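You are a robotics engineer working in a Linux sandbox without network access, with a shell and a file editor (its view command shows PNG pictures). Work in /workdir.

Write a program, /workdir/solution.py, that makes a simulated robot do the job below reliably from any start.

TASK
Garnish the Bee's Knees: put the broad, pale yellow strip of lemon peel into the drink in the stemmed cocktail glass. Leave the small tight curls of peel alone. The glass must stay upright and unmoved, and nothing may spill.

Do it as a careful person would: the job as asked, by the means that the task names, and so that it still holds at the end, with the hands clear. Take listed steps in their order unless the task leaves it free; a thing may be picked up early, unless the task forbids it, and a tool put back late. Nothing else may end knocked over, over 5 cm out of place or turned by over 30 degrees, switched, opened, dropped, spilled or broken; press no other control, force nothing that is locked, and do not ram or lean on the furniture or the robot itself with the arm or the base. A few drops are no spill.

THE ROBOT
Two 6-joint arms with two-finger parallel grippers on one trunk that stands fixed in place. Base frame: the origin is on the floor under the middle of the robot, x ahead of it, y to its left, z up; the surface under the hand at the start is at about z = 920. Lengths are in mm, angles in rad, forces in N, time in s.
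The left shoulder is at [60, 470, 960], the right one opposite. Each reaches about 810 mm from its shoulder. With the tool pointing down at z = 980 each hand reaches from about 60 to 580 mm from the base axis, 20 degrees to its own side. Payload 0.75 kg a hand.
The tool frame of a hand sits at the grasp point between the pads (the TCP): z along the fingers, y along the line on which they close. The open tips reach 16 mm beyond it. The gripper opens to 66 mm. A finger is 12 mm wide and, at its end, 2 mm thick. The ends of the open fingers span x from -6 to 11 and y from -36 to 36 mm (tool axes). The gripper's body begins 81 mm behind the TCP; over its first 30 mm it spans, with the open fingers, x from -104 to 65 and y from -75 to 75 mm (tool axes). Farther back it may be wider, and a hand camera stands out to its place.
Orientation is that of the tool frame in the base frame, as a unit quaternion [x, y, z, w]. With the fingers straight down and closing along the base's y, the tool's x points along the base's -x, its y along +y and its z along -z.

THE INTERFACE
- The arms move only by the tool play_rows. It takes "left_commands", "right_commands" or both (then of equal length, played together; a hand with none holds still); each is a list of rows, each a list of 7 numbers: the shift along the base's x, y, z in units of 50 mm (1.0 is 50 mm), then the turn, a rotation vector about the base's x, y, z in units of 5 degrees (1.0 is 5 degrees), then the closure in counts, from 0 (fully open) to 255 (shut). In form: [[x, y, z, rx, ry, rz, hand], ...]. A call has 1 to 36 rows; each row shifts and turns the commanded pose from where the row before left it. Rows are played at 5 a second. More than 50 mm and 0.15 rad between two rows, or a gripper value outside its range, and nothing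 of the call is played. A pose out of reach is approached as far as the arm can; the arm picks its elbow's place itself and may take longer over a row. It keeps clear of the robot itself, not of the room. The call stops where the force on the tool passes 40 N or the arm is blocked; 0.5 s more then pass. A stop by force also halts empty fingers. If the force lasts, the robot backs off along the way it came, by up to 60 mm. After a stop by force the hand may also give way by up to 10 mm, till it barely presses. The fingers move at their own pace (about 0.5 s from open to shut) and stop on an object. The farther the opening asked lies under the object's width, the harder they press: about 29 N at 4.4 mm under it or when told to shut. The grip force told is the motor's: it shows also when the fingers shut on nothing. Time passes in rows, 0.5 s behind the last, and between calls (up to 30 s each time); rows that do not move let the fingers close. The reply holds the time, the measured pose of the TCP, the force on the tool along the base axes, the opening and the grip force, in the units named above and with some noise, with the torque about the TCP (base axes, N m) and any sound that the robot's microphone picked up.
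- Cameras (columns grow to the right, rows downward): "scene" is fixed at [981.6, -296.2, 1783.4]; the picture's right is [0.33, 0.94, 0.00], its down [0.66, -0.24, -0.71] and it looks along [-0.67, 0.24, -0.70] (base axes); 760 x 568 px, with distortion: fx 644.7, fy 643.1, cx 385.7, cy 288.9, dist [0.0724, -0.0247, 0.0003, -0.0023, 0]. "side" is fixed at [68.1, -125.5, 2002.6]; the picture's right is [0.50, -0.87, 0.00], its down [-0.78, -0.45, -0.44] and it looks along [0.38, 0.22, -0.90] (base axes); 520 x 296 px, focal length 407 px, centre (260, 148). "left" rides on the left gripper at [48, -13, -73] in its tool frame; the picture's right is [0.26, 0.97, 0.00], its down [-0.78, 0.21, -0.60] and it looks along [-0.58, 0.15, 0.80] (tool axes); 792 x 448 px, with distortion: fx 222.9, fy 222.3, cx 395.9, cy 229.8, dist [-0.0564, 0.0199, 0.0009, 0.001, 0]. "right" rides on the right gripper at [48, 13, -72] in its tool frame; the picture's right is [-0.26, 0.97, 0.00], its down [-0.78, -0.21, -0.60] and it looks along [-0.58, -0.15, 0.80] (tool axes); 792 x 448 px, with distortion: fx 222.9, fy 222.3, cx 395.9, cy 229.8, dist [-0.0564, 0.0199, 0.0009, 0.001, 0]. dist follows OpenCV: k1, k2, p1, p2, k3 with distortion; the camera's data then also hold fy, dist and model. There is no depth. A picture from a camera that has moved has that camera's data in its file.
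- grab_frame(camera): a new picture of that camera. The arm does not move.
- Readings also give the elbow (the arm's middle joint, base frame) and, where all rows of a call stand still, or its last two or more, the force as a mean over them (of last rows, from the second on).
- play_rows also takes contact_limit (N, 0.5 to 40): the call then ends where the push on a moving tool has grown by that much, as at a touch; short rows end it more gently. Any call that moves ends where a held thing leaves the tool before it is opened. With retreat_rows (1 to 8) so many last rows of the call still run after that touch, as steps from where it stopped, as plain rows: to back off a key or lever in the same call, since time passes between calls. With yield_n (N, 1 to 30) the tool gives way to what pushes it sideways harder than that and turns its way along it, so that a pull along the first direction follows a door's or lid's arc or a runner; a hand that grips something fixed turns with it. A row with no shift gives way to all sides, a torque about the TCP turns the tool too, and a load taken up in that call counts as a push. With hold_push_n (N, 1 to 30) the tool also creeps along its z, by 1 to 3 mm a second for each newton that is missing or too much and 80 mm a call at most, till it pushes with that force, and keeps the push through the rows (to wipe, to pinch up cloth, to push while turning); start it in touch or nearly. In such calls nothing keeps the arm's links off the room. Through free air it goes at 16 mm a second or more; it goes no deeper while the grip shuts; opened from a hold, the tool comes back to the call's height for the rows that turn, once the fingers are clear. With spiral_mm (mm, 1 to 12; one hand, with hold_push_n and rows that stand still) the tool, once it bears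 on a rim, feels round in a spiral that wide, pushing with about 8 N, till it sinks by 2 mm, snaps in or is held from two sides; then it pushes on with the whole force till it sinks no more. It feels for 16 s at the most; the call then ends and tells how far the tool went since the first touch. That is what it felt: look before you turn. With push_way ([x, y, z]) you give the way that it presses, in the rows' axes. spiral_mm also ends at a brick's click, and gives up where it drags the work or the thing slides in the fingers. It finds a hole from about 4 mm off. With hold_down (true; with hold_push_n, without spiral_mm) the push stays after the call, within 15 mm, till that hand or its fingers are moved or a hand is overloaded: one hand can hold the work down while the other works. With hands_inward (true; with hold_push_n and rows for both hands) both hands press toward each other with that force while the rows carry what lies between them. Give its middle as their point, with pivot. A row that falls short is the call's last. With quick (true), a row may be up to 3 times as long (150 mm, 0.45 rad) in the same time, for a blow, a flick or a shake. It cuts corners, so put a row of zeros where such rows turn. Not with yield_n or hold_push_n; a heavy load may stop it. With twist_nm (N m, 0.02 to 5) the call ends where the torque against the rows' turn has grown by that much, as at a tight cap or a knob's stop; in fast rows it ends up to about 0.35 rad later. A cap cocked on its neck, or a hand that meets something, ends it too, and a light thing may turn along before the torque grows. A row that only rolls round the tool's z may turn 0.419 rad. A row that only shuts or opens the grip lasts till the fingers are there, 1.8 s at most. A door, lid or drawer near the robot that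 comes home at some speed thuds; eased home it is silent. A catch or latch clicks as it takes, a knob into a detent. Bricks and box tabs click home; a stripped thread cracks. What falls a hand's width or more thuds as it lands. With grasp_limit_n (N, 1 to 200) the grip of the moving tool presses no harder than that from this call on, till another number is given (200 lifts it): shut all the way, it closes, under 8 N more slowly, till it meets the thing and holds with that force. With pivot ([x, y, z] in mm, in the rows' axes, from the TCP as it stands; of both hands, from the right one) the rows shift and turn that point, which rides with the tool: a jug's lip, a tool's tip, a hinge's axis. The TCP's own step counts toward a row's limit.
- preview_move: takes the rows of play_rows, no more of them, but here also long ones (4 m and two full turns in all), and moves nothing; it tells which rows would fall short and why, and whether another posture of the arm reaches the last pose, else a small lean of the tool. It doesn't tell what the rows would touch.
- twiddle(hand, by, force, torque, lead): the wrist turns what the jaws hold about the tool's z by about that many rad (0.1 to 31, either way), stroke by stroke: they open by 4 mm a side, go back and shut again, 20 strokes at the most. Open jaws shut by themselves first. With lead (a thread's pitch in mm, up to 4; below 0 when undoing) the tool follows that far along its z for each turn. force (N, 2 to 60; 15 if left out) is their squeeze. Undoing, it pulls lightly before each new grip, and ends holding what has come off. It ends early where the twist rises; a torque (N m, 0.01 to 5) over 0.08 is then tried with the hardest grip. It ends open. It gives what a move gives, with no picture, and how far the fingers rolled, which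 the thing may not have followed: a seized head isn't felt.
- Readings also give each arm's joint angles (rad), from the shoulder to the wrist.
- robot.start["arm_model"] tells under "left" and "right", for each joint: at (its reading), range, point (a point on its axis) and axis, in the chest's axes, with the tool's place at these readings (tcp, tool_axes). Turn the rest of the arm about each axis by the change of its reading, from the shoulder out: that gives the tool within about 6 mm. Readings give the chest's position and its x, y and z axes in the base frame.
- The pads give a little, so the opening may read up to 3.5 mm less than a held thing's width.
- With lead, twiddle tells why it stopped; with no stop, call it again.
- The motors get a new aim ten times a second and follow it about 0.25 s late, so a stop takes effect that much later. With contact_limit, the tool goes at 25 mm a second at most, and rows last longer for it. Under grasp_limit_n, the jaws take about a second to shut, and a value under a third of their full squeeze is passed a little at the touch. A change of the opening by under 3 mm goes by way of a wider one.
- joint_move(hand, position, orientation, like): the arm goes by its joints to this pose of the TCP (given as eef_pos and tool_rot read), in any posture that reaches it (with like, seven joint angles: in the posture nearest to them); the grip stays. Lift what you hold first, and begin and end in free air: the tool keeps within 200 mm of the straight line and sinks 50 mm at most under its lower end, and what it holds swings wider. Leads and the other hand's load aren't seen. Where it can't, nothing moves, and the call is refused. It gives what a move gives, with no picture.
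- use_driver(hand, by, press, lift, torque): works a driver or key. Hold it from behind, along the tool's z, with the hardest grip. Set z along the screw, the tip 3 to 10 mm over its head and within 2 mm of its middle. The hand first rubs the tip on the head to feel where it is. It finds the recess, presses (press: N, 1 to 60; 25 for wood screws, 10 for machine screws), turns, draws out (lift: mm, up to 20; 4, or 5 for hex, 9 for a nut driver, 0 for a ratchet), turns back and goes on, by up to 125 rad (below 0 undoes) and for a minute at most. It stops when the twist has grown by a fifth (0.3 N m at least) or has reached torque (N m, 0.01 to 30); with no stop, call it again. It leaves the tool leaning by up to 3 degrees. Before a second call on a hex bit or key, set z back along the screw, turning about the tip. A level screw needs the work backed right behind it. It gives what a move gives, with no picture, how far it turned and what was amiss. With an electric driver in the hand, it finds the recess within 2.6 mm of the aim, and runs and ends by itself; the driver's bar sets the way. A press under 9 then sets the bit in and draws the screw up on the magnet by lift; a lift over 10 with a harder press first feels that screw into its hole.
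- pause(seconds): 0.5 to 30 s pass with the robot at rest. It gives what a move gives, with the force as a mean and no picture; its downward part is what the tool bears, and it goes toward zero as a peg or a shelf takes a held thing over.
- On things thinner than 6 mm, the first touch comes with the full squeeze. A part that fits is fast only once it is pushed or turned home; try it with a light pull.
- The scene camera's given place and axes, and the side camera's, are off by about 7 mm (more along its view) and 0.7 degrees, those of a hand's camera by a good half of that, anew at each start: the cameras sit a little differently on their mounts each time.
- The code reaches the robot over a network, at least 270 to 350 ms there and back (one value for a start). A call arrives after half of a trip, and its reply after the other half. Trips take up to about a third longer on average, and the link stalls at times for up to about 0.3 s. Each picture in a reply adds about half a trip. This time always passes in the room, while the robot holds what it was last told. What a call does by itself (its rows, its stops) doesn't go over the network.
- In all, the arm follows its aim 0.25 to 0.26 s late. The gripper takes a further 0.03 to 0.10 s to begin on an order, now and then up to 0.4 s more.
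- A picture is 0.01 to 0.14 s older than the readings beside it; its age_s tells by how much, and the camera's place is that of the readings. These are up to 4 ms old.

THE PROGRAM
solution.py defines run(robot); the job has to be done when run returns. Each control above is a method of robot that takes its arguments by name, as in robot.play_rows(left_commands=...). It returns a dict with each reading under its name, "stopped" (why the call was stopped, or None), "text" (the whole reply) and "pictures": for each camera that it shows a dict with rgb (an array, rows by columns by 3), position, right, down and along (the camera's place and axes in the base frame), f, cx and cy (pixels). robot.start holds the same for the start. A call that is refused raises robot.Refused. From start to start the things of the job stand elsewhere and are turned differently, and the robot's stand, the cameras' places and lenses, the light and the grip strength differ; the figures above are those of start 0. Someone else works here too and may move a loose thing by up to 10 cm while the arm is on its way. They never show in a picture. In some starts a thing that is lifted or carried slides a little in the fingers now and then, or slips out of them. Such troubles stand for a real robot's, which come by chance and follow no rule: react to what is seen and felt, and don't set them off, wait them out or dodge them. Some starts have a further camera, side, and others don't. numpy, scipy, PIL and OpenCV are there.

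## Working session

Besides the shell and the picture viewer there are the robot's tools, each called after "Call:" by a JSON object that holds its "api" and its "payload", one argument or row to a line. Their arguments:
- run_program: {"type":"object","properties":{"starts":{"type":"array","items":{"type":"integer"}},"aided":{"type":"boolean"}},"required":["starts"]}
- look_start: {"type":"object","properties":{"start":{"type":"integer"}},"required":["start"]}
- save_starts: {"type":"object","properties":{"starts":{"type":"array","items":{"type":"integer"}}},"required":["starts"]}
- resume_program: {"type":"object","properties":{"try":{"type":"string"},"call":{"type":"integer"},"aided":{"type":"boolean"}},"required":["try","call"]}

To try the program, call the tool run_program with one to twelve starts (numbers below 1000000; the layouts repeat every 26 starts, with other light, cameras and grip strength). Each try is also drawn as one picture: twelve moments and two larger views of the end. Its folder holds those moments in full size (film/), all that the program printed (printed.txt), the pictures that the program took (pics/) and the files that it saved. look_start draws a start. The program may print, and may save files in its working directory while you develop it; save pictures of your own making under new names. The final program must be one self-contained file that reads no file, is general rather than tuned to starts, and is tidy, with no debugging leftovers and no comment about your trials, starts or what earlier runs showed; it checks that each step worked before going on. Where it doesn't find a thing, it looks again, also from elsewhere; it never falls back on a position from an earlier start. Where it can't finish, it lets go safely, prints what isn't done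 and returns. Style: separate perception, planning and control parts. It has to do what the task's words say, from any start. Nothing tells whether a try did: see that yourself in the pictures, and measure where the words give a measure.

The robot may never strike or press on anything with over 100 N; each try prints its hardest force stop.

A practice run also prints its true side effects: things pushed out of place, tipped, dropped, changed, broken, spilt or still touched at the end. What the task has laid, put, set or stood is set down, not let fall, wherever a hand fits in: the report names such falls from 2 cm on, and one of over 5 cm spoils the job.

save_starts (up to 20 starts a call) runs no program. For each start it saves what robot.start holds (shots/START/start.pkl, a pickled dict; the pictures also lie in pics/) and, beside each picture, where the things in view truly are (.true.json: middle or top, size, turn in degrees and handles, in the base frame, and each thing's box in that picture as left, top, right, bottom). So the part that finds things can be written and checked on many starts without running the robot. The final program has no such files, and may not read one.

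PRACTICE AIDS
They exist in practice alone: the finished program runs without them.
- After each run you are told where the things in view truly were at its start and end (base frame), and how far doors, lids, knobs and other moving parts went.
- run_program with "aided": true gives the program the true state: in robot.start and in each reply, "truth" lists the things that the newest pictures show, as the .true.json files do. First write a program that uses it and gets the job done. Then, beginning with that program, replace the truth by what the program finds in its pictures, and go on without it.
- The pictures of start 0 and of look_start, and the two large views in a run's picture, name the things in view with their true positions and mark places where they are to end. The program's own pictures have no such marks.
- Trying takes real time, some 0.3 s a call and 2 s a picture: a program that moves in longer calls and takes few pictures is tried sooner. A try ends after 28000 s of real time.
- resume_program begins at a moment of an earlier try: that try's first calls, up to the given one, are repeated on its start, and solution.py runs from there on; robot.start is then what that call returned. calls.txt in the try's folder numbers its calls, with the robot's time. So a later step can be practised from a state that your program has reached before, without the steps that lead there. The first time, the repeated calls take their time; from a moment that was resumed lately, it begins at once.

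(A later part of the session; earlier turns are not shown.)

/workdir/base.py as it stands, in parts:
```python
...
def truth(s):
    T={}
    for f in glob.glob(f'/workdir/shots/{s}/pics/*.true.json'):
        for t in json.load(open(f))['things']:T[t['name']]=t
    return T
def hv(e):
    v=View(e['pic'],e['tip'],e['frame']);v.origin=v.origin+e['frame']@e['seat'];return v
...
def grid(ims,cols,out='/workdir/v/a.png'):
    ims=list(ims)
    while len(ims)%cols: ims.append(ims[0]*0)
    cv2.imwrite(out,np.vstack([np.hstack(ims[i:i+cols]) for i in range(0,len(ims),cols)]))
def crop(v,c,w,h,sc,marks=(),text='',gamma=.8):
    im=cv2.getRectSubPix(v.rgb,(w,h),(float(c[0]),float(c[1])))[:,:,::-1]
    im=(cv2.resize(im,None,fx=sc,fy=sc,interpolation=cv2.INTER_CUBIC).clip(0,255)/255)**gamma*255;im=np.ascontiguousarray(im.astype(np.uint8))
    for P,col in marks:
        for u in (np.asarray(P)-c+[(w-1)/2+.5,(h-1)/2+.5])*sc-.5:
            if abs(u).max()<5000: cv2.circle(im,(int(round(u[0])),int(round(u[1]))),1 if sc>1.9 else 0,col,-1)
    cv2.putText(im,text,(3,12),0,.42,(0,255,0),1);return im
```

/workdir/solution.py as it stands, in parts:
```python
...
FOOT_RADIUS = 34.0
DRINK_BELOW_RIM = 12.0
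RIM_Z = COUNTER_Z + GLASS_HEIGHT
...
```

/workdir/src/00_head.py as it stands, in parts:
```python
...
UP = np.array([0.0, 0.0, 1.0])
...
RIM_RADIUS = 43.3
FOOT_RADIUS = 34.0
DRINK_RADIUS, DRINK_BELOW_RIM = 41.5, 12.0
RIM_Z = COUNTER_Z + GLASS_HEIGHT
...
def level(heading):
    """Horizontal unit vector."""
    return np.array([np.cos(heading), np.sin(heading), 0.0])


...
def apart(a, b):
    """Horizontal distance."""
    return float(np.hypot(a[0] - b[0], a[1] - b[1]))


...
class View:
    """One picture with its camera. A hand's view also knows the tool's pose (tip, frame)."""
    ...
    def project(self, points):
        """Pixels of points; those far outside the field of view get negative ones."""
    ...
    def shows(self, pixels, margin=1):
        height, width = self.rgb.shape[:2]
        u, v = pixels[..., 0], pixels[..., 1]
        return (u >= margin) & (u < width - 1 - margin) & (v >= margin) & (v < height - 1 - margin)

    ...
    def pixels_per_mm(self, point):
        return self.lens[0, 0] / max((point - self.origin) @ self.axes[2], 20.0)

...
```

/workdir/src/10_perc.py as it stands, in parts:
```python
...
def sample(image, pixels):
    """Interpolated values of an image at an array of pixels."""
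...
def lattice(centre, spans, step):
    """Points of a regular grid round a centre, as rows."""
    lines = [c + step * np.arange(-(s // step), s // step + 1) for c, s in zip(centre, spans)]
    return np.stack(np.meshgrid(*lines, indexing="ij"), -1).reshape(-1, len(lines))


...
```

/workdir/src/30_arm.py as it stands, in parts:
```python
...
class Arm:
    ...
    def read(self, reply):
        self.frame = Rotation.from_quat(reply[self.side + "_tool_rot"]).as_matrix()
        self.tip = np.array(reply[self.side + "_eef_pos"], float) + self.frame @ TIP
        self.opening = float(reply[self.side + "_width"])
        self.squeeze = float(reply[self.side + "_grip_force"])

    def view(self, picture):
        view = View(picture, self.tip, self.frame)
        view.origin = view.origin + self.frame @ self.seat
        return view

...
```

```bash
cd /workdir && cat > src/12_glass.py <<'E'


# ---- The glass -----------------------------------------------------------------------

DIRECTIONS = 16


@dataclass
class Rim:
    """The rim of the glass as one picture shows it."""

    centre: np.ndarray
    slope: np.ndarray  # of its plane along x and y; only an error of the camera's pose makes one
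    score: float


def shifted(image, offset):
    matrix = np.float32([[1, 0, offset[0]], [0, 1, offset[1]]])
    return cv2.warpAffine(image, matrix, image.shape[1::-1], flags=cv2.INTER_LINEAR | cv2.WARP_INVERSE_MAP,
                          borderMode=cv2.BORDER_REPLICATE)


def line_and_edge_maps(view, reach):
    """For each direction, how much each pixel looks like a thin line and like an edge (0 to 1)."""
    grey = np.log(view.rgb.mean(axis=2) + 12)
    lines, edges = [], []
    for angle in np.arange(DIRECTIONS) * np.pi / DIRECTIONS:
        along, across = reach * level(angle), reach * level(angle + np.pi / 2)
        middle = (grey + shifted(grey, along) + shifted(grey, -along)) / 3
        a, b = shifted(middle, across), shifted(middle, -across)
        line = np.maximum(np.minimum(a, b) - middle, 0.5 * (middle - np.maximum(a, b))).clip(0)
        edge = np.maximum(np.abs(shifted(middle, across / 2) - shifted(middle, -across / 2)), line)
        lines.append(line / (line + 0.08))
        edges.append(edge / (edge + 0.12))
    return np.array(lines), np.array(edges)


def ring_pixels(view, poses, radius, drop, count):
    """Pixels of rings about the glass's axis, for poses given as rows of centre and slope."""
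    angles = np.arange(count) * 2 * np.pi / count
    spokes = radius * np.c_[np.cos(angles), np.sin(angles)]
    flat = (poses[:, :2] + drop * poses[:, 3:])[:, None] + spokes
    return view.project(np.dstack([flat, poses[:, 2:3] - drop + poses[:, 3:] @ spokes.T]))


def ring_response(view, maps, pixels):
    """Mean of directed maps along closed rings of pixels."""
    tangent = np.roll(pixels, 1, axis=1) - np.roll(pixels, -1, axis=1)
    direction = np.round(np.arctan2(tangent[..., 1], tangent[..., 0]) * DIRECTIONS / np.pi) % DIRECTIONS
    stacked = np.dstack([pixels[..., 0], pixels[..., 1] + direction * maps.shape[1]])
    return np.mean(sample(maps.reshape(-1, maps.shape[2]), stacked) * view.shows(pixels), axis=1)


def climb(score, start, spread):
    """The nearby peak of a function of rows of parameters, by the cross-entropy method."""
    random, covariance = np.random.default_rng(0), np.diag(np.square(spread))
    for _ in range(12):
        trials = random.multivariate_normal(start, covariance, 200)
        best = trials[np.argsort(score(trials))[-25:]]
        start, covariance = best.mean(axis=0), 0.3 * covariance + 0.9 * np.cov(best.T)
    return start, float(score(start[None])[0])


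def find_rims(view, guess, spans, depth_doubt, slope_doubt):
    """Rings that look like the rim with the drink under it, within spans of a guess; the best first."""
    scale = view.pixels_per_mm(guess)
    lines, edges = line_and_edge_maps(view, max(1.4, 2.0 * scale))
    step = 3.0
    slack = np.ones((2 * int(np.ceil(0.5 * step * scale)) + 1,) * 2, np.uint8)
    loose = np.array([cv2.blur(cv2.dilate(layer, slack), slack.shape) for layer in lines])

    def outside(poses, maps, count):
        return ring_response(view, maps, ring_pixels(view, poses, RIM_RADIUS + 8, -2.0, count))

    def rough(poses):
        return (ring_response(view, loose, ring_pixels(view, poses, RIM_RADIUS, 0.0, 32))
                - 0.5 * outside(poses, loose, 16))

    def fine(poses):
        doubt = ((poses[:, 2] - guess[2]) / depth_doubt) ** 2 + np.sum((poses[:, 3:] / slope_doubt) ** 2, axis=1)
        return (ring_response(view, lines, ring_pixels(view, poses, RIM_RADIUS, 0.0, 96))
                + 0.4 * ring_response(view, edges, ring_pixels(view, poses, DRINK_RADIUS, DRINK_BELOW_RIM, 64))
                - 0.5 * outside(poses, lines, 48) - 0.01 * doubt)

    places = lattice(guess[:2], spans, step)
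    places = places[view.shows(view.project(np.c_[places, np.full(len(places), guess[2])]))]
    away = level(np.arctan2(*(guess - view.origin)[1::-1]))[:2]
    heights = lattice([guess[2]], [1.6 * depth_doubt], 6.0)[:, 0]
    slopes = lattice([0.0], [1.6 * slope_doubt], 0.06)[:, 0]
    layers = [np.c_[places, np.tile([z, *(slope * away)], (len(places), 1))]
              for z, slope in itertools.product(heights, slopes)]
    if not len(places):
        return []
    poses, scores = np.vstack(layers), np.concatenate([rough(layer) for layer in layers])
    rims = []
    for _ in range(8):
        seed = poses[scores.argmax()]
        scores[np.linalg.norm(poses[:, :3] - seed[:3], axis=1) < 9] = -1
        pose, score = climb(fine, seed, [2.0, 2.0, 2.0] + [0.4 * slope_doubt] * 2)
        rims.append(Rim(pose[:3], pose[3:], score))
    rims.sort(key=lambda rim: -rim.score)
    return [rim for k, rim in enumerate(rims) if all(apart(rim.centre, r.centre) > 25 for r in rims[:k])]
E
sed -i 's/^DRINK_BELOW_RIM = 12.0/DRINK_RADIUS, DRINK_BELOW_RIM = 41.5, 12.0/' src/00_head.py
sed -i "s#exec(open('/workdir/src/00_head.py').read()+open('/workdir/src/10_perc.py').read())#exec(''.join(open(f).read() for f in sorted(glob.glob('/workdir/src/[012]*.py'))))#" base.py
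cat > t2.py <<'E'
from base import *
ims=[]
for s in (2,4,5,8,9,12):
    o=f'{s}'
    for e in pickle.load(open(f'runs/006_start{s}/log.pkl','rb')):
        v=hv(e);G=np.array(e['truth']['glass']['centre'],float);G[2]=RIM_Z;t0=time.time()
        R=find_rims(v,G,[130,130] if e['tag']=='far' else [40,40],8,.07);r=R[0]
        o+=f" | {np.round(r.centre-G,1)} {np.degrees(r.slope).round(1)} {r.score:.2f}/{R[1].score if R[1:] else 0:.2f} {time.time()-t0:.1f}s"
        p=np.r_[r.centre,r.slope][None];P=ring_pixels(v,p,RIM_RADIUS,0,36)[0];Q=ring_pixels(v,p,DRINK_RADIUS,12,36)[0]
        n=190 if e['tag']=='near' else 126
        if e['tag']!='mid':ims.append(crop(v,P.mean(0),n,n,380/n,[(P,(0,255,0)),(Q,(0,0,255))],f"{s} {e['tag']}")[:378,:378])
    print(o)
grid(ims,4)
E
python3 t2.py
```

```text
2 | [ -7.  -11.4 -12.3] [-2.1 -3.4] 0.54/0.00 0.9s | [ -1.4  -5.8 -14.1] [-4.  -0.8] 0.67/0.00 0.4s | [  0.4  -4.2 -12. ] [-4.1 -1.2] 0.72/0.00 0.4s
4 | [-0.3 -4.7 -5.8] [ 0.6 -1.1] 0.74/0.00 0.7s | [-1.5 -1.6 -4. ] [-1.2 -1.8] 0.89/0.00 0.4s | [-1.7 -0.1 -4.7] [-0.6 -2. ] 0.88/0.00 0.4s
5 | [-7.9  3.5 -2.8] [-0.4 -0.1] 0.85/0.00 0.7s | [-4.8  4.1 -2.9] [ 0.  -0.8] 0.97/0.00 0.4s | [-4.1  4.2 -2.5] [ 0.5 -0.8] 1.00/0.00 0.4s
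8 | [ 0.8  0.3 -5.2] [-0.9 -0.2] 0.72/0.00 0.7s | [-3.6 -3.  -2.4] [0.4 0. ] 0.80/0.00 0.4s | [-0.9 -1.5 -2.1] [-1.  -0.5] 0.80/0.00 0.4s
9 | [  4.    8.3 -16.2] [-4.4 -2.4] 0.54/0.00 0.7s | [  4.5   8.2 -14.2] [-3.4 -1.9] 0.61/0.00 0.4s | [  6.5   7.6 -13.4] [-2.8 -1.4] 0.63/0.00 0.4s
12 | [ 0.5 -0.1  0.3] [-2.9  2.9] 0.67/0.00 0.7s | [ 1.5  3.9 -2.8] [-0.   1.6] 0.73/0.00 0.4s | [ 3.6  3.6 -3. ] [-0.4  3.6] 0.76/0.00 0.4s
```

View /workdir/v/a.png

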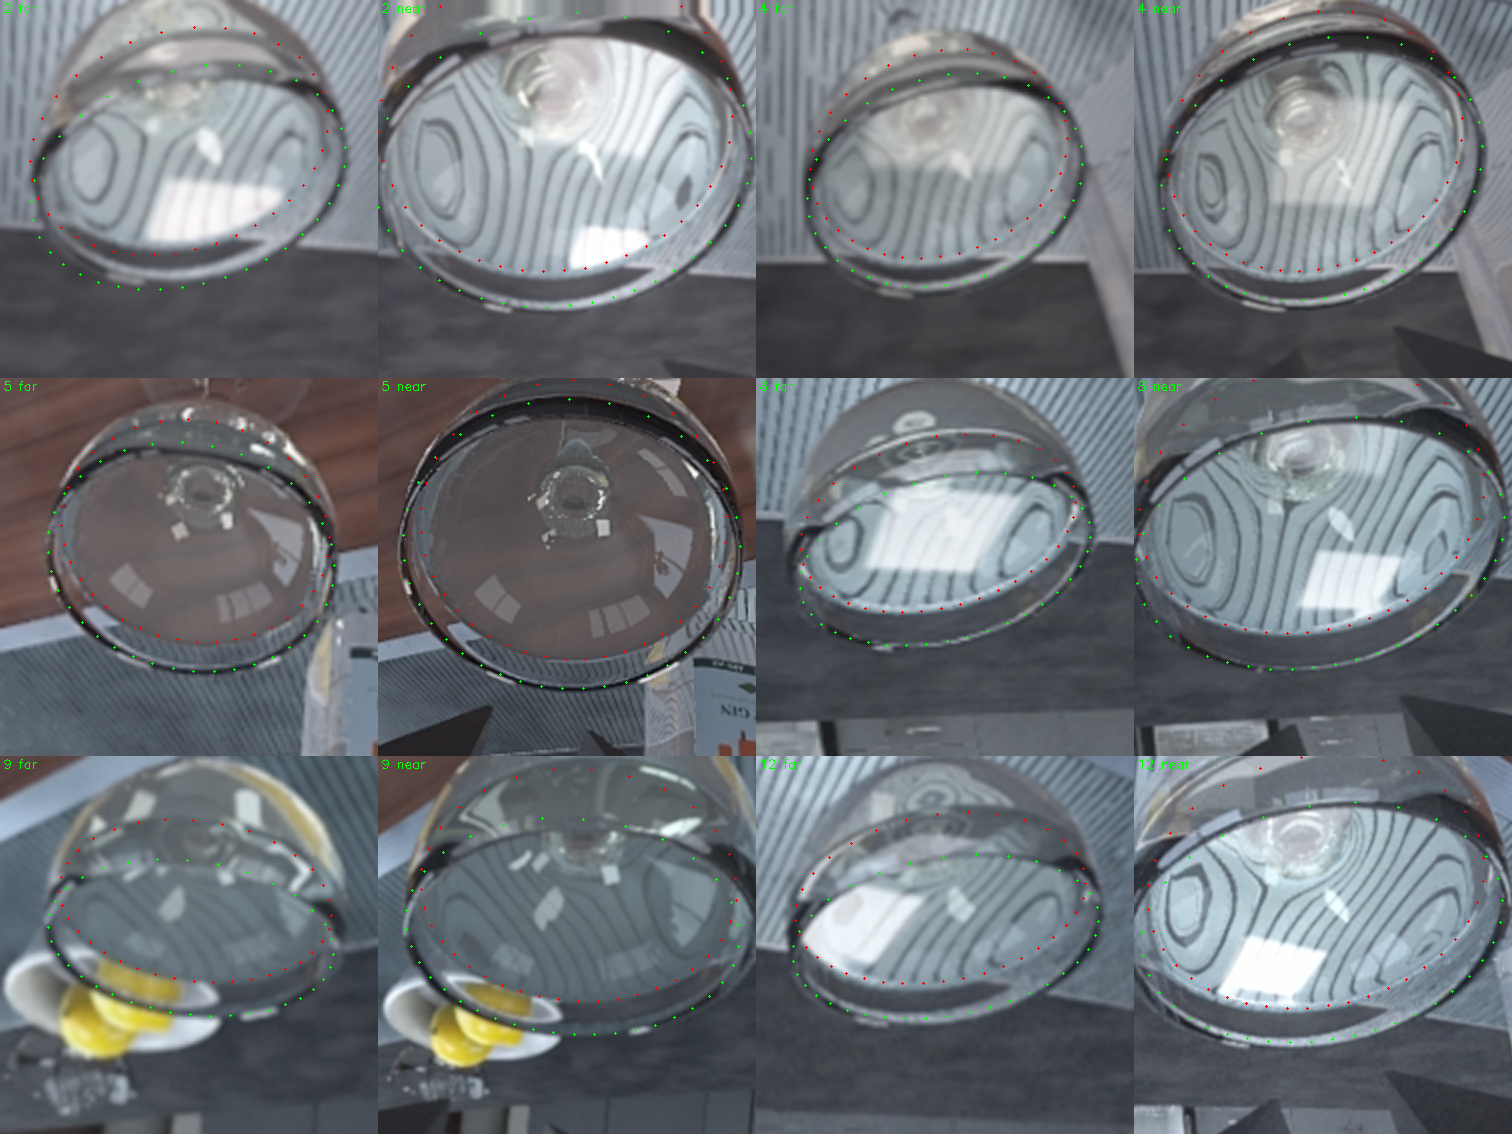

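```bash
cd /workdir && python3 - <<'E'
s=open('src/12_glass.py').read()
a=s.index("    rims = []\n")
s=s[:a]+'''    rims = []
    for _ in range(4):
        near = np.linalg.norm(poses[:, :2] - poses[scores.argmax(), :2], axis=1) < 30
        local, scores, fits = np.where(near, scores, -1), np.where(near, -1, scores), []
        for _ in range(3):
            seed = poses[local.argmax()]
            local[np.linalg.norm(poses[:, :3] - seed[:3], axis=1) < 8] = -1
            pose, score = climb(fine, seed, [2.0, 2.0, 2.0] + [0.4 * slope_doubt] * 2)
            fits.append(Rim(pose[:3], pose[3:], score))
        rims.append(max(fits, key=lambda rim: rim.score))
    return sorted(rims, key=lambda rim: -rim.score)
'''
s=s.replace("[1.6 * depth_doubt]","[1.8 * depth_doubt]")
open('src/12_glass.py','w').write(s)
E
sed -i 's/,8,.07)/,10,.07)/' t2.py; python3 t2.py
cat > t3.py <<'E'
from base import *
ims=[]
for s in range(13):
    P=pickle.load(open(f'shots/{s}/start.pkl','rb'))['pictures'];G=np.array(truth(s)['cocktail glass']['centre'],float);G[2]=RIM_Z;o=f'{s}'
    for c in('scene','side'):
        v=View(P[c]);t0=time.time();R=find_rims(v,np.array([530,0,RIM_Z]),[280,560],7,.01)
        o+=f' |{c} '+' '.join(f'({r.centre[0]-G[0]:.0f},{r.centre[1]-G[1]:.0f},{r.centre[2]-G[2]:.0f}){r.score:.2f}' for r in R[:3])
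        r=min(R,key=lambda r:apart(r.centre,G));p=np.r_[r.centre,r.slope][None];A=ring_pixels(v,p,RIM_RADIUS,0,20)[0];F=ring_pixels(v,p,FOOT_RADIUS,117,12)[0]
        n=130 if c=='scene' else 65
        ims.append(crop(v,A.mean(0)*.6+F.mean(0)*.4,n,n,208/n,[(A,(0,255,0)),(F,(0,0,255))],f"{s}")[:208,:208])
    print(o,round(time.time()-t0,1))
grid(ims,7)
E
python3 t3.py
```

```text
2 | [-10.  -13.5 -16.1] [-2.6  5.1] 0.56/0.44 1.1s | [ -0.4  -6.1 -14.4] [-6.4  1.3] 0.69/0.49 0.5s | [  0.4  -4.2 -12. ] [-4.1 -1.2] 0.73/0.41 0.5s
4 | [-0.3 -4.7 -5.8] [ 0.6 -1.1] 0.74/0.54 1.0s | [-1.5 -1.6 -4. ] [-1.2 -1.8] 0.89/0.50 0.5s | [-1.7 -0.  -4.7] [-0.5 -1.9] 0.88/0.57 0.5s
5 | [-7.9  3.5 -2.8] [-0.4 -0.1] 0.85/0.50 1.0s | [-4.8  4.2 -2.9] [-0.1 -0.8] 0.97/0.55 0.5s | [-4.2  4.2 -2.5] [ 0.5 -0.8] 1.00/0.57 0.5s
8 | [ 0.9  0.3 -5.3] [-0.9 -0.2] 0.72/0.62 1.0s | [-3.7 -3.  -2.4] [0.4 0. ] 0.80/0.64 0.5s | [-0.9 -1.5 -2.1] [-1.  -0.5] 0.80/0.63 0.5s
9 | [  4.6   8.  -16.5] [-4.3 -2.6] 0.56/0.48 1.0s | [  8.3   3.1 -17.1] [-1.7 -0.2] 0.58/0.40 0.5s | [  6.5   7.6 -13.5] [-2.8 -1.4] 0.64/0.52 0.5s
12 | [0.6 0.  0.2] [-2.9  3. ] 0.67/0.57 1.0s | [ 1.6  3.9 -2.8] [0.  1.6] 0.73/0.68 0.5s | [ 0.2  0.4 -0.2] [-2.   1.6] 0.76/0.69 0.5s
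0 |scene (7,2,7)0.67 (-88,-272,19)0.52 (248,162,-2)0.32 |side (5,7,8)0.84 (-198,-251,10)0.70 (159,-52,-3)0.40 1.9
1 |scene (-3,-7,12)0.71 (-82,-188,-6)0.45 (242,-86,-5)0.39 |side (-12,-4,11)0.66 (-79,-118,10)0.60 (-24,552,-3)0.47 1.6
2 |scene (8,0,12)0.55 (150,249,-2)0.49 (151,314,-2)0.47 |side (-1,-4,8)0.79 (145,353,3)0.54 (-133,605,1)0.50 2.0
3 |scene (18,-21,8)0.99 (-97,-203,11)0.55 (86,-61,-1)0.37 |side (1,-0,-2)0.61 (-122,658,-5)0.37 (160,-272,1)0.35 1.7
4 |scene (5,1,-6)0.53 (-2,-5,4)0.47 (-84,339,-3)0.35 |side (6,-3,3)0.78 (53,116,-3)0.46 (124,-142,2)0.36 1.8
5 |scene (-9,8,-2)0.58 (-14,13,-7)0.56 (-81,-388,1)0.50 |side (-4,6,8)0.83 (-214,-344,15)0.65 (103,-504,0)0.43 2.1
6 |scene (5,-6,9)0.55 (8,8,-1)0.50 (253,-238,1)0.32 |side (9,-10,8)0.75 (-68,-328,6)0.62 (205,-480,5)0.47 1.6
7 |scene (19,-7,14)0.64 (0,-204,1)0.49 (-3,5,-5)0.29 |side (-85,-179,11)0.78 (1,1,8)0.67 (252,41,-1)0.38 1.7
8 |scene (3,-10,7)0.62 (-2,-20,-0)0.59 (139,197,-1)0.33 |side (1,1,-7)0.74 (-78,-153,12)0.53 (-190,623,-4)0.47 2.0
9 |scene (9,-6,10)0.60 (-7,7,-6)0.58 (45,-194,1)0.57 |side (-31,-157,8)0.66 (-5,-7,5)0.65 (-1,-562,-7)0.47 1.8
10 |scene (-2,13,2)0.63 (-17,18,-13)0.51 (7,-293,-2)0.47 |side (-8,2,4)0.55 (230,-458,3)0.42 (323,-438,0)0.42 2.0
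11 |scene (0,1,11)0.75 (-121,-232,4)0.45 (276,-338,-1)0.38 |side (3,11,3)0.54 (-21,-231,-2)0.40 (252,469,-1)0.39 2.2
12 |scene (-3,1,7)0.57 (-9,-12,-4)0.57 (-158,-504,-10)0.43 |side (-153,-153,9)0.72 (-6,-5,-1)0.67 (-153,615,-2)0.48 1.6
```

View /workdir/v/a.png

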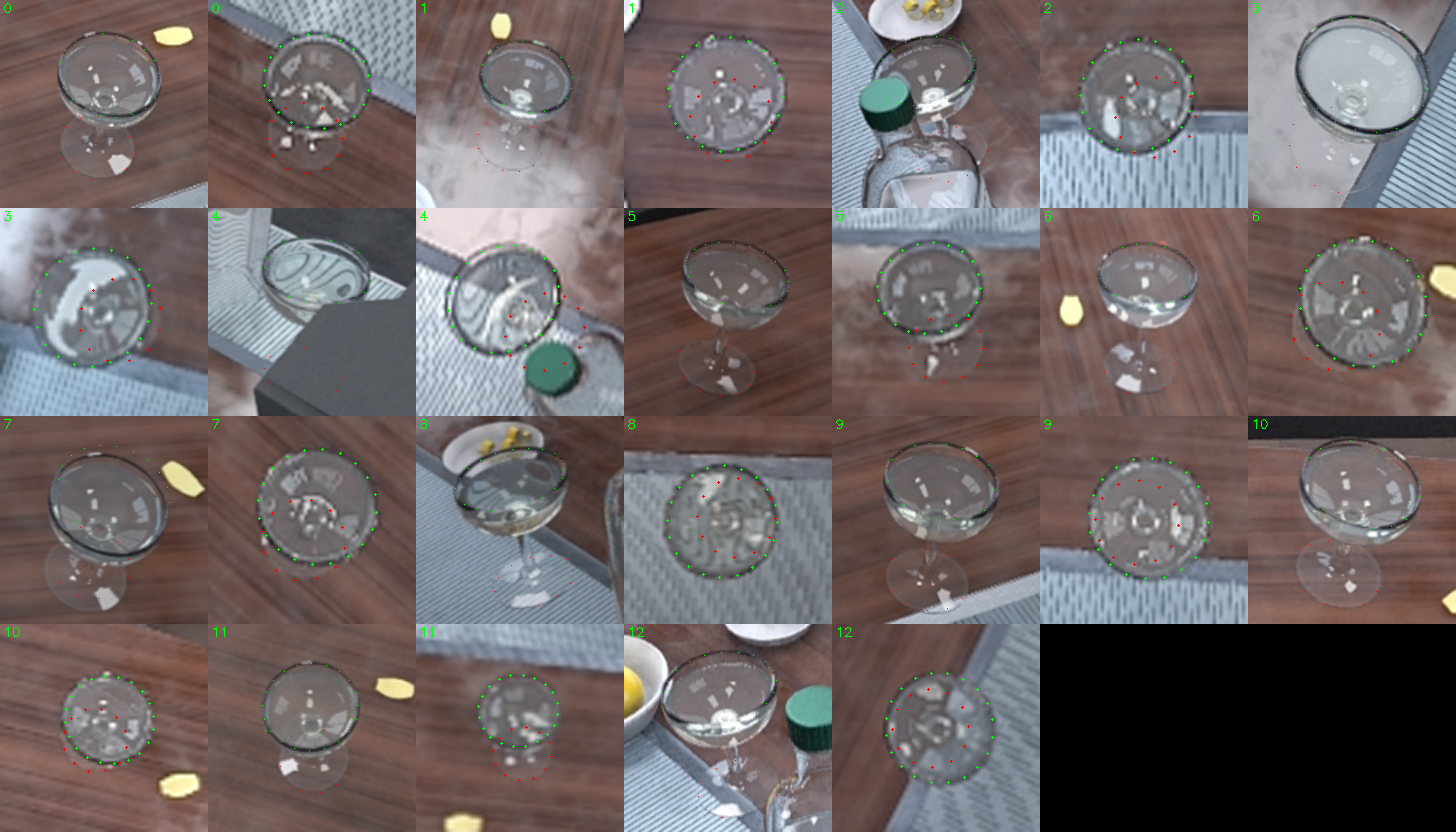

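```bash
cd /workdir && cat > t4.py <<'E'
from base import *
ims=[]
for s in (2,8,9,12):
    for e in pickle.load(open(f'runs/006_start{s}/log.pkl','rb')):
        v=hv(e);G=np.array(e['truth']['glass']['centre'],float);G[2]=RIM_Z
        R=find_rims(v,G,[130,130] if e['tag']=='far' else [40,40],10,.07);M=[]
        for r,col in zip(R[:2],[(0,255,0),(0,0,255)]): M.append((ring_pixels(v,np.r_[r.centre,r.slope][None],RIM_RADIUS,0,48)[0],col))
        n={'near':190,'mid':165,'far':126}[e['tag']]
        ims.append(crop(v,M[0][0].mean(0),n,n,380/n,M,f"{s} {R[0].score:.2f} {R[1].score:.2f} {np.round(R[1].centre-R[0].centre)} {np.degrees(R[1].slope).round()}")[:378,:378])
grid(ims,4)
E
python3 t4.py
```

```text
(no output)
```

View /workdir/v/a.png

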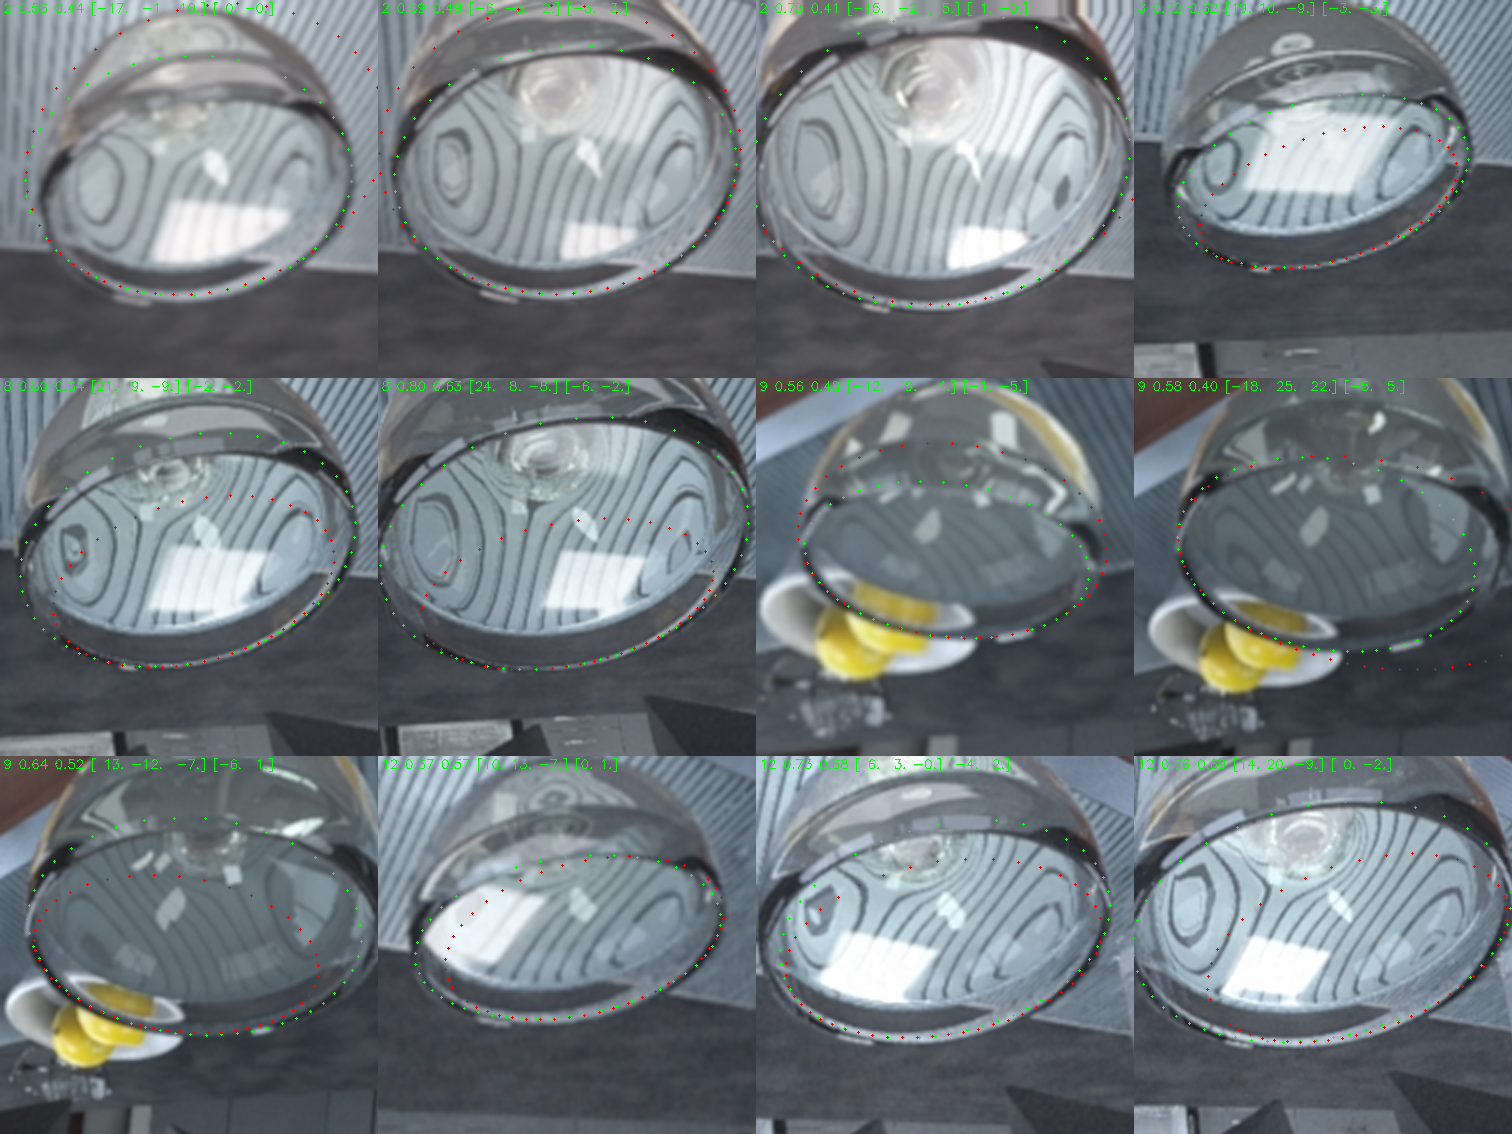

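```bash
cd /workdir && cat > t5.py <<'E'
from base import *
def bowl(view,poses,a,e,b,count=40,span=1.25):
    c=poses[:,:3]+e*np.c_[poses[:,3:],-np.ones(len(poses))]
    sc=np.array([a,a,b]);eye=(view.origin-c)/sc;d=np.linalg.norm(eye,axis=1,keepdims=True);w=eye/d
    s=np.cross(w,UP);s/=np.linalg.norm(s,axis=1,keepdims=True);dn=np.cross(w,s)
    t=np.linspace(-span,span,count)[None,:,None]
    p=((w/d)[:,None]+np.sqrt(1-1/d**2)[:,None]*(np.cos(t)*dn[:,None]+np.sin(t)*s[:,None]))*sc
    return view.project(c[:,None]+p)
V=[]
for s in (4,5,8,9,12):
    for e in pickle.load(open(f'runs/006_start{s}/log.pkl','rb')):
        if e['tag']=='far':
            v=hv(e);G=np.array(e['truth']['glass']['centre'],float);G[2]=RIM_Z;r=find_rims(v,G,[40,40],10,.07)[0]
            V.append((v,np.r_[r.centre,r.slope][None],line_and_edge_maps(v,2.)[1]))
res=[]
for a in np.arange(42,47,.5):
  for e in range(0,16,2):
    for b in range(28,52,2):
        res.append((np.mean([ring_response(v,E,bowl(v,p,a,e,b))[0] for v,p,E in V]),a,e,b))
res.sort(reverse=True);print(np.round(res[:6],2));_,a,e,b=res[0]
for R in np.arange(39,44,.75): print(R,[round(float(np.mean([ring_response(v,E,ring_pixels(v,p,R,d,64))[0] for v,p,E in V])),2) for d in range(9,16)])
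grid([crop(v,ring_pixels(v,p,43,12,20)[0].mean(0),126,126,2.4,[(bowl(v,p,a,e,b,20)[0],(0,255,0))]) for v,p,E in V],5)
E
python3 t5.py
```

```text
[[ 0.62 45.    0.   30.  ]
 [ 0.61 44.    0.   32.  ]
 [ 0.61 44.    2.   28.  ]
 [ 0.61 44.5   0.   30.  ]
 [ 0.61 44.5   0.   32.  ]
 [ 0.61 44.5   2.   28.  ]]
39.0 [0.57, 0.54, 0.49, 0.44, 0.43, 0.44, 0.43]
39.75 [0.57, 0.54, 0.5, 0.47, 0.46, 0.46, 0.44]
40.5 [0.57, 0.56, 0.53, 0.51, 0.5, 0.48, 0.45]
41.25 [0.55, 0.58, 0.57, 0.56, 0.52, 0.49, 0.45]
42.0 [0.53, 0.58, 0.61, 0.59, 0.54, 0.5, 0.45]
42.75 [0.51, 0.58, 0.61, 0.59, 0.56, 0.5, 0.46]
43.5 [0.51, 0.55, 0.59, 0.59, 0.56, 0.51, 0.48]
```

View /workdir/v/a.png

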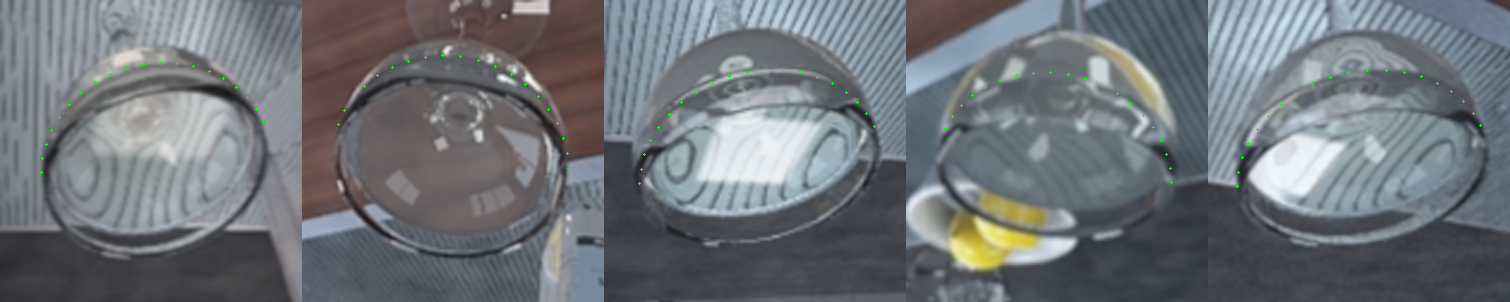

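```bash
cd /workdir && sed -i 's/^DRINK_RADIUS, DRINK_BELOW_RIM = .*/DRINK_RADIUS, DRINK_BELOW_RIM = 42.3, 11.3/' src/00_head.py && cat > t6.py <<'E'
from base import *
def resp(view, maps, pixels):
    tangent = np.roll(pixels, 1, axis=1) - np.roll(pixels, -1, axis=1)
    direction = np.round(np.arctan2(tangent[..., 1], tangent[..., 0]) * DIRECTIONS / np.pi) % DIRECTIONS
    stacked = np.dstack([pixels[..., 0], pixels[..., 1] + direction * maps.shape[1]])
    return sample(maps.reshape(-1, maps.shape[2]), stacked) * view.shows(pixels)
def maps(view,reach,c1,c2,sel):
    grey = np.log(view.rgb.mean(axis=2) + 12);L=[];E=[]
    for angle in np.arange(DIRECTIONS) * np.pi / DIRECTIONS:
        along, across = reach * level(angle), reach * level(angle + np.pi / 2)
        m = (grey + shifted(grey, along) + shifted(grey, -along)+shifted(grey, 2*along) + shifted(grey, -2*along)) / 5 if sel&1 else (grey + shifted(grey, along) + shifted(grey, -along))/3
        a, b = shifted(m, across), shifted(m, -across)
        line = np.maximum(np.minimum(a, b) - m, 0.5 * (m - np.maximum(a, b))).clip(0)
        edge = np.maximum(np.abs(shifted(m, across / 2) - shifted(m, -across / 2)), line)
        L.append(line);E.append(edge)
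    L,E=np.array(L),np.array(E)
    if sel&2: L=(L-np.roll(L,DIRECTIONS//2,0)).clip(0);E=(E-np.roll(E,DIRECTIONS//2,0)).clip(0)
    if sel&4: L=L*(L/(L.max(0)+1e-4))**2;E=E*(E/(E.max(0)+1e-4))**2
    return L/(L+c1),E/(E+c2)
try: C=pickle.load(open('/tmp/rimc.pkl','rb'))
except Exception:
  C=[]
  for s in (2,4,5,8,9,12):
    L=pickle.load(open(f'runs/006_start{s}/log.pkl','rb'));G=np.array(L[0]['truth']['glass']['centre'],float);G[2]=RIM_Z
    ref=find_rims(hv(L[2]),G,[40,40],10,.07)[0]
    for e in L:
        v=hv(e);sk=np.array([-ref.slope[1],ref.slope[0],0]);c=ref.centre+np.cross(-sk,L[2]['tip']-e['tip'])
        C.append((s,e['tag'],v,np.r_[c,ref.slope]))
  pickle.dump(C,open('/tmp/rimc.pkl','wb'))
rng=np.random.default_rng(1)
for sel,we,wd,wo,pw,c1,c2 in [(0,0,.4,.5,1,.08,.12),(0,.5,.4,.5,.5,.08,.12),(1,.5,.4,.5,.5,.08,.12),(5,.5,.4,.5,.5,.08,.12),(5,.5,.7,.2,.5,.05,.08),(3,.5,.7,.2,.5,.05,.08),(5,.8,.7,.2,.5,.05,.08),(5,.5,.7,.2,1,.05,.08)]:
    o=[]
    for s,tag,v,ref in C:
        Lm,Em=maps(v,max(1.4,2*v.pixels_per_mm(ref[:3])),c1,c2,sel);M=(1-we)*Lm+we*Em
        ag=lambda r:np.mean((r.reshape(len(r),12,-1).mean(2)+.02)**pw,1)
        def f(p): return (ag(resp(v,M,ring_pixels(v,p,RIM_RADIUS,0,96)))+wd*ag(resp(v,Em,ring_pixels(v,p,DRINK_RADIUS,11.3,72)))-wo*resp(v,M,ring_pixels(v,p,RIM_RADIUS+8,-2,36)).mean(1)-.01*(((p[:,2]-RIM_Z)/10)**2+((p[:,3:]/.07)**2).sum(1)))
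        T=max((climb(f,ref+np.r_[rng.normal(0,1.5,3),0,0],[1.5,1.5,1.5,.02,.02]) for _ in range(2)),key=lambda x:x[1])
        ray=(T[0][:3]-v.origin)/np.linalg.norm(T[0][:3]-v.origin)
        P=T[0]+np.c_[rng.normal(0,5,(3000,3))+rng.normal(0,15,(3000,1))*ray,rng.normal(0,.05,(3000,2))];P=P[np.linalg.norm(P[:,:3]-T[0][:3],axis=1)>11]
        g=lambda p:f(p)-(np.linalg.norm(p[:,:3]-T[0][:3],axis=1)<9)
        Rv=max(climb(g,p,[1.5,1.5,1.5,.02,.02])[1] for p in P[np.argsort(-f(P))[:4]])
        o.append((T[1]-Rv)/T[1])
    print((sel,we,wd,wo,pw,c1,c2),np.round(np.array(o)*100).astype(int),round(np.mean(o)*100,1))
E
time python3 t6.py
```

```text
(0, 0, 0.4, 0.5, 1, 0.08, 0.12) [ 8  7 25 11 18 16 11 21 27  3 12 16  1 12 13  3 10  5] 12.2
(0, 0.5, 0.4, 0.5, 0.5, 0.08, 0.12) [ 2  4  6  7 10 12  6 10 11  2  5 10  2  4  8  2  5  3] 6.1
(1, 0.5, 0.4, 0.5, 0.5, 0.08, 0.12) [ 3  6  8  6 10 11  6  9 13  3  5  8  1  4  6  2  4  6] 6.3
(5, 0.5, 0.4, 0.5, 0.5, 0.08, 0.12) [ 5  7  9  8 13 13  8 12 13  5 10  9  3  5 11  5  7 12] 8.6
(5, 0.5, 0.7, 0.2, 0.5, 0.05, 0.08) [ 2  6  7  6 10 11  6  9  9  5  7  7  2  3 10  3  4  7] 6.5
(3, 0.5, 0.7, 0.2, 0.5, 0.05, 0.08) [ 3  6  7  4  9 10  5  8  9  5  4  8  2  2 10  1  4  7] 5.8
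(5, 0.8, 0.7, 0.2, 0.5, 0.05, 0.08) [ 3  5  9  3  7 10  5  6  6  4  6  6  4  2  8  1  4  9] 5.5
(5, 0.5, 0.7, 0.2, 1, 0.05, 0.08) [ 4 11 13 11 16 17 11 16 15  7 11 12  3  8 14  6 11 10] 10.8
real	0m55.504s
user	1m4.108s
sys	0m3.829s
```

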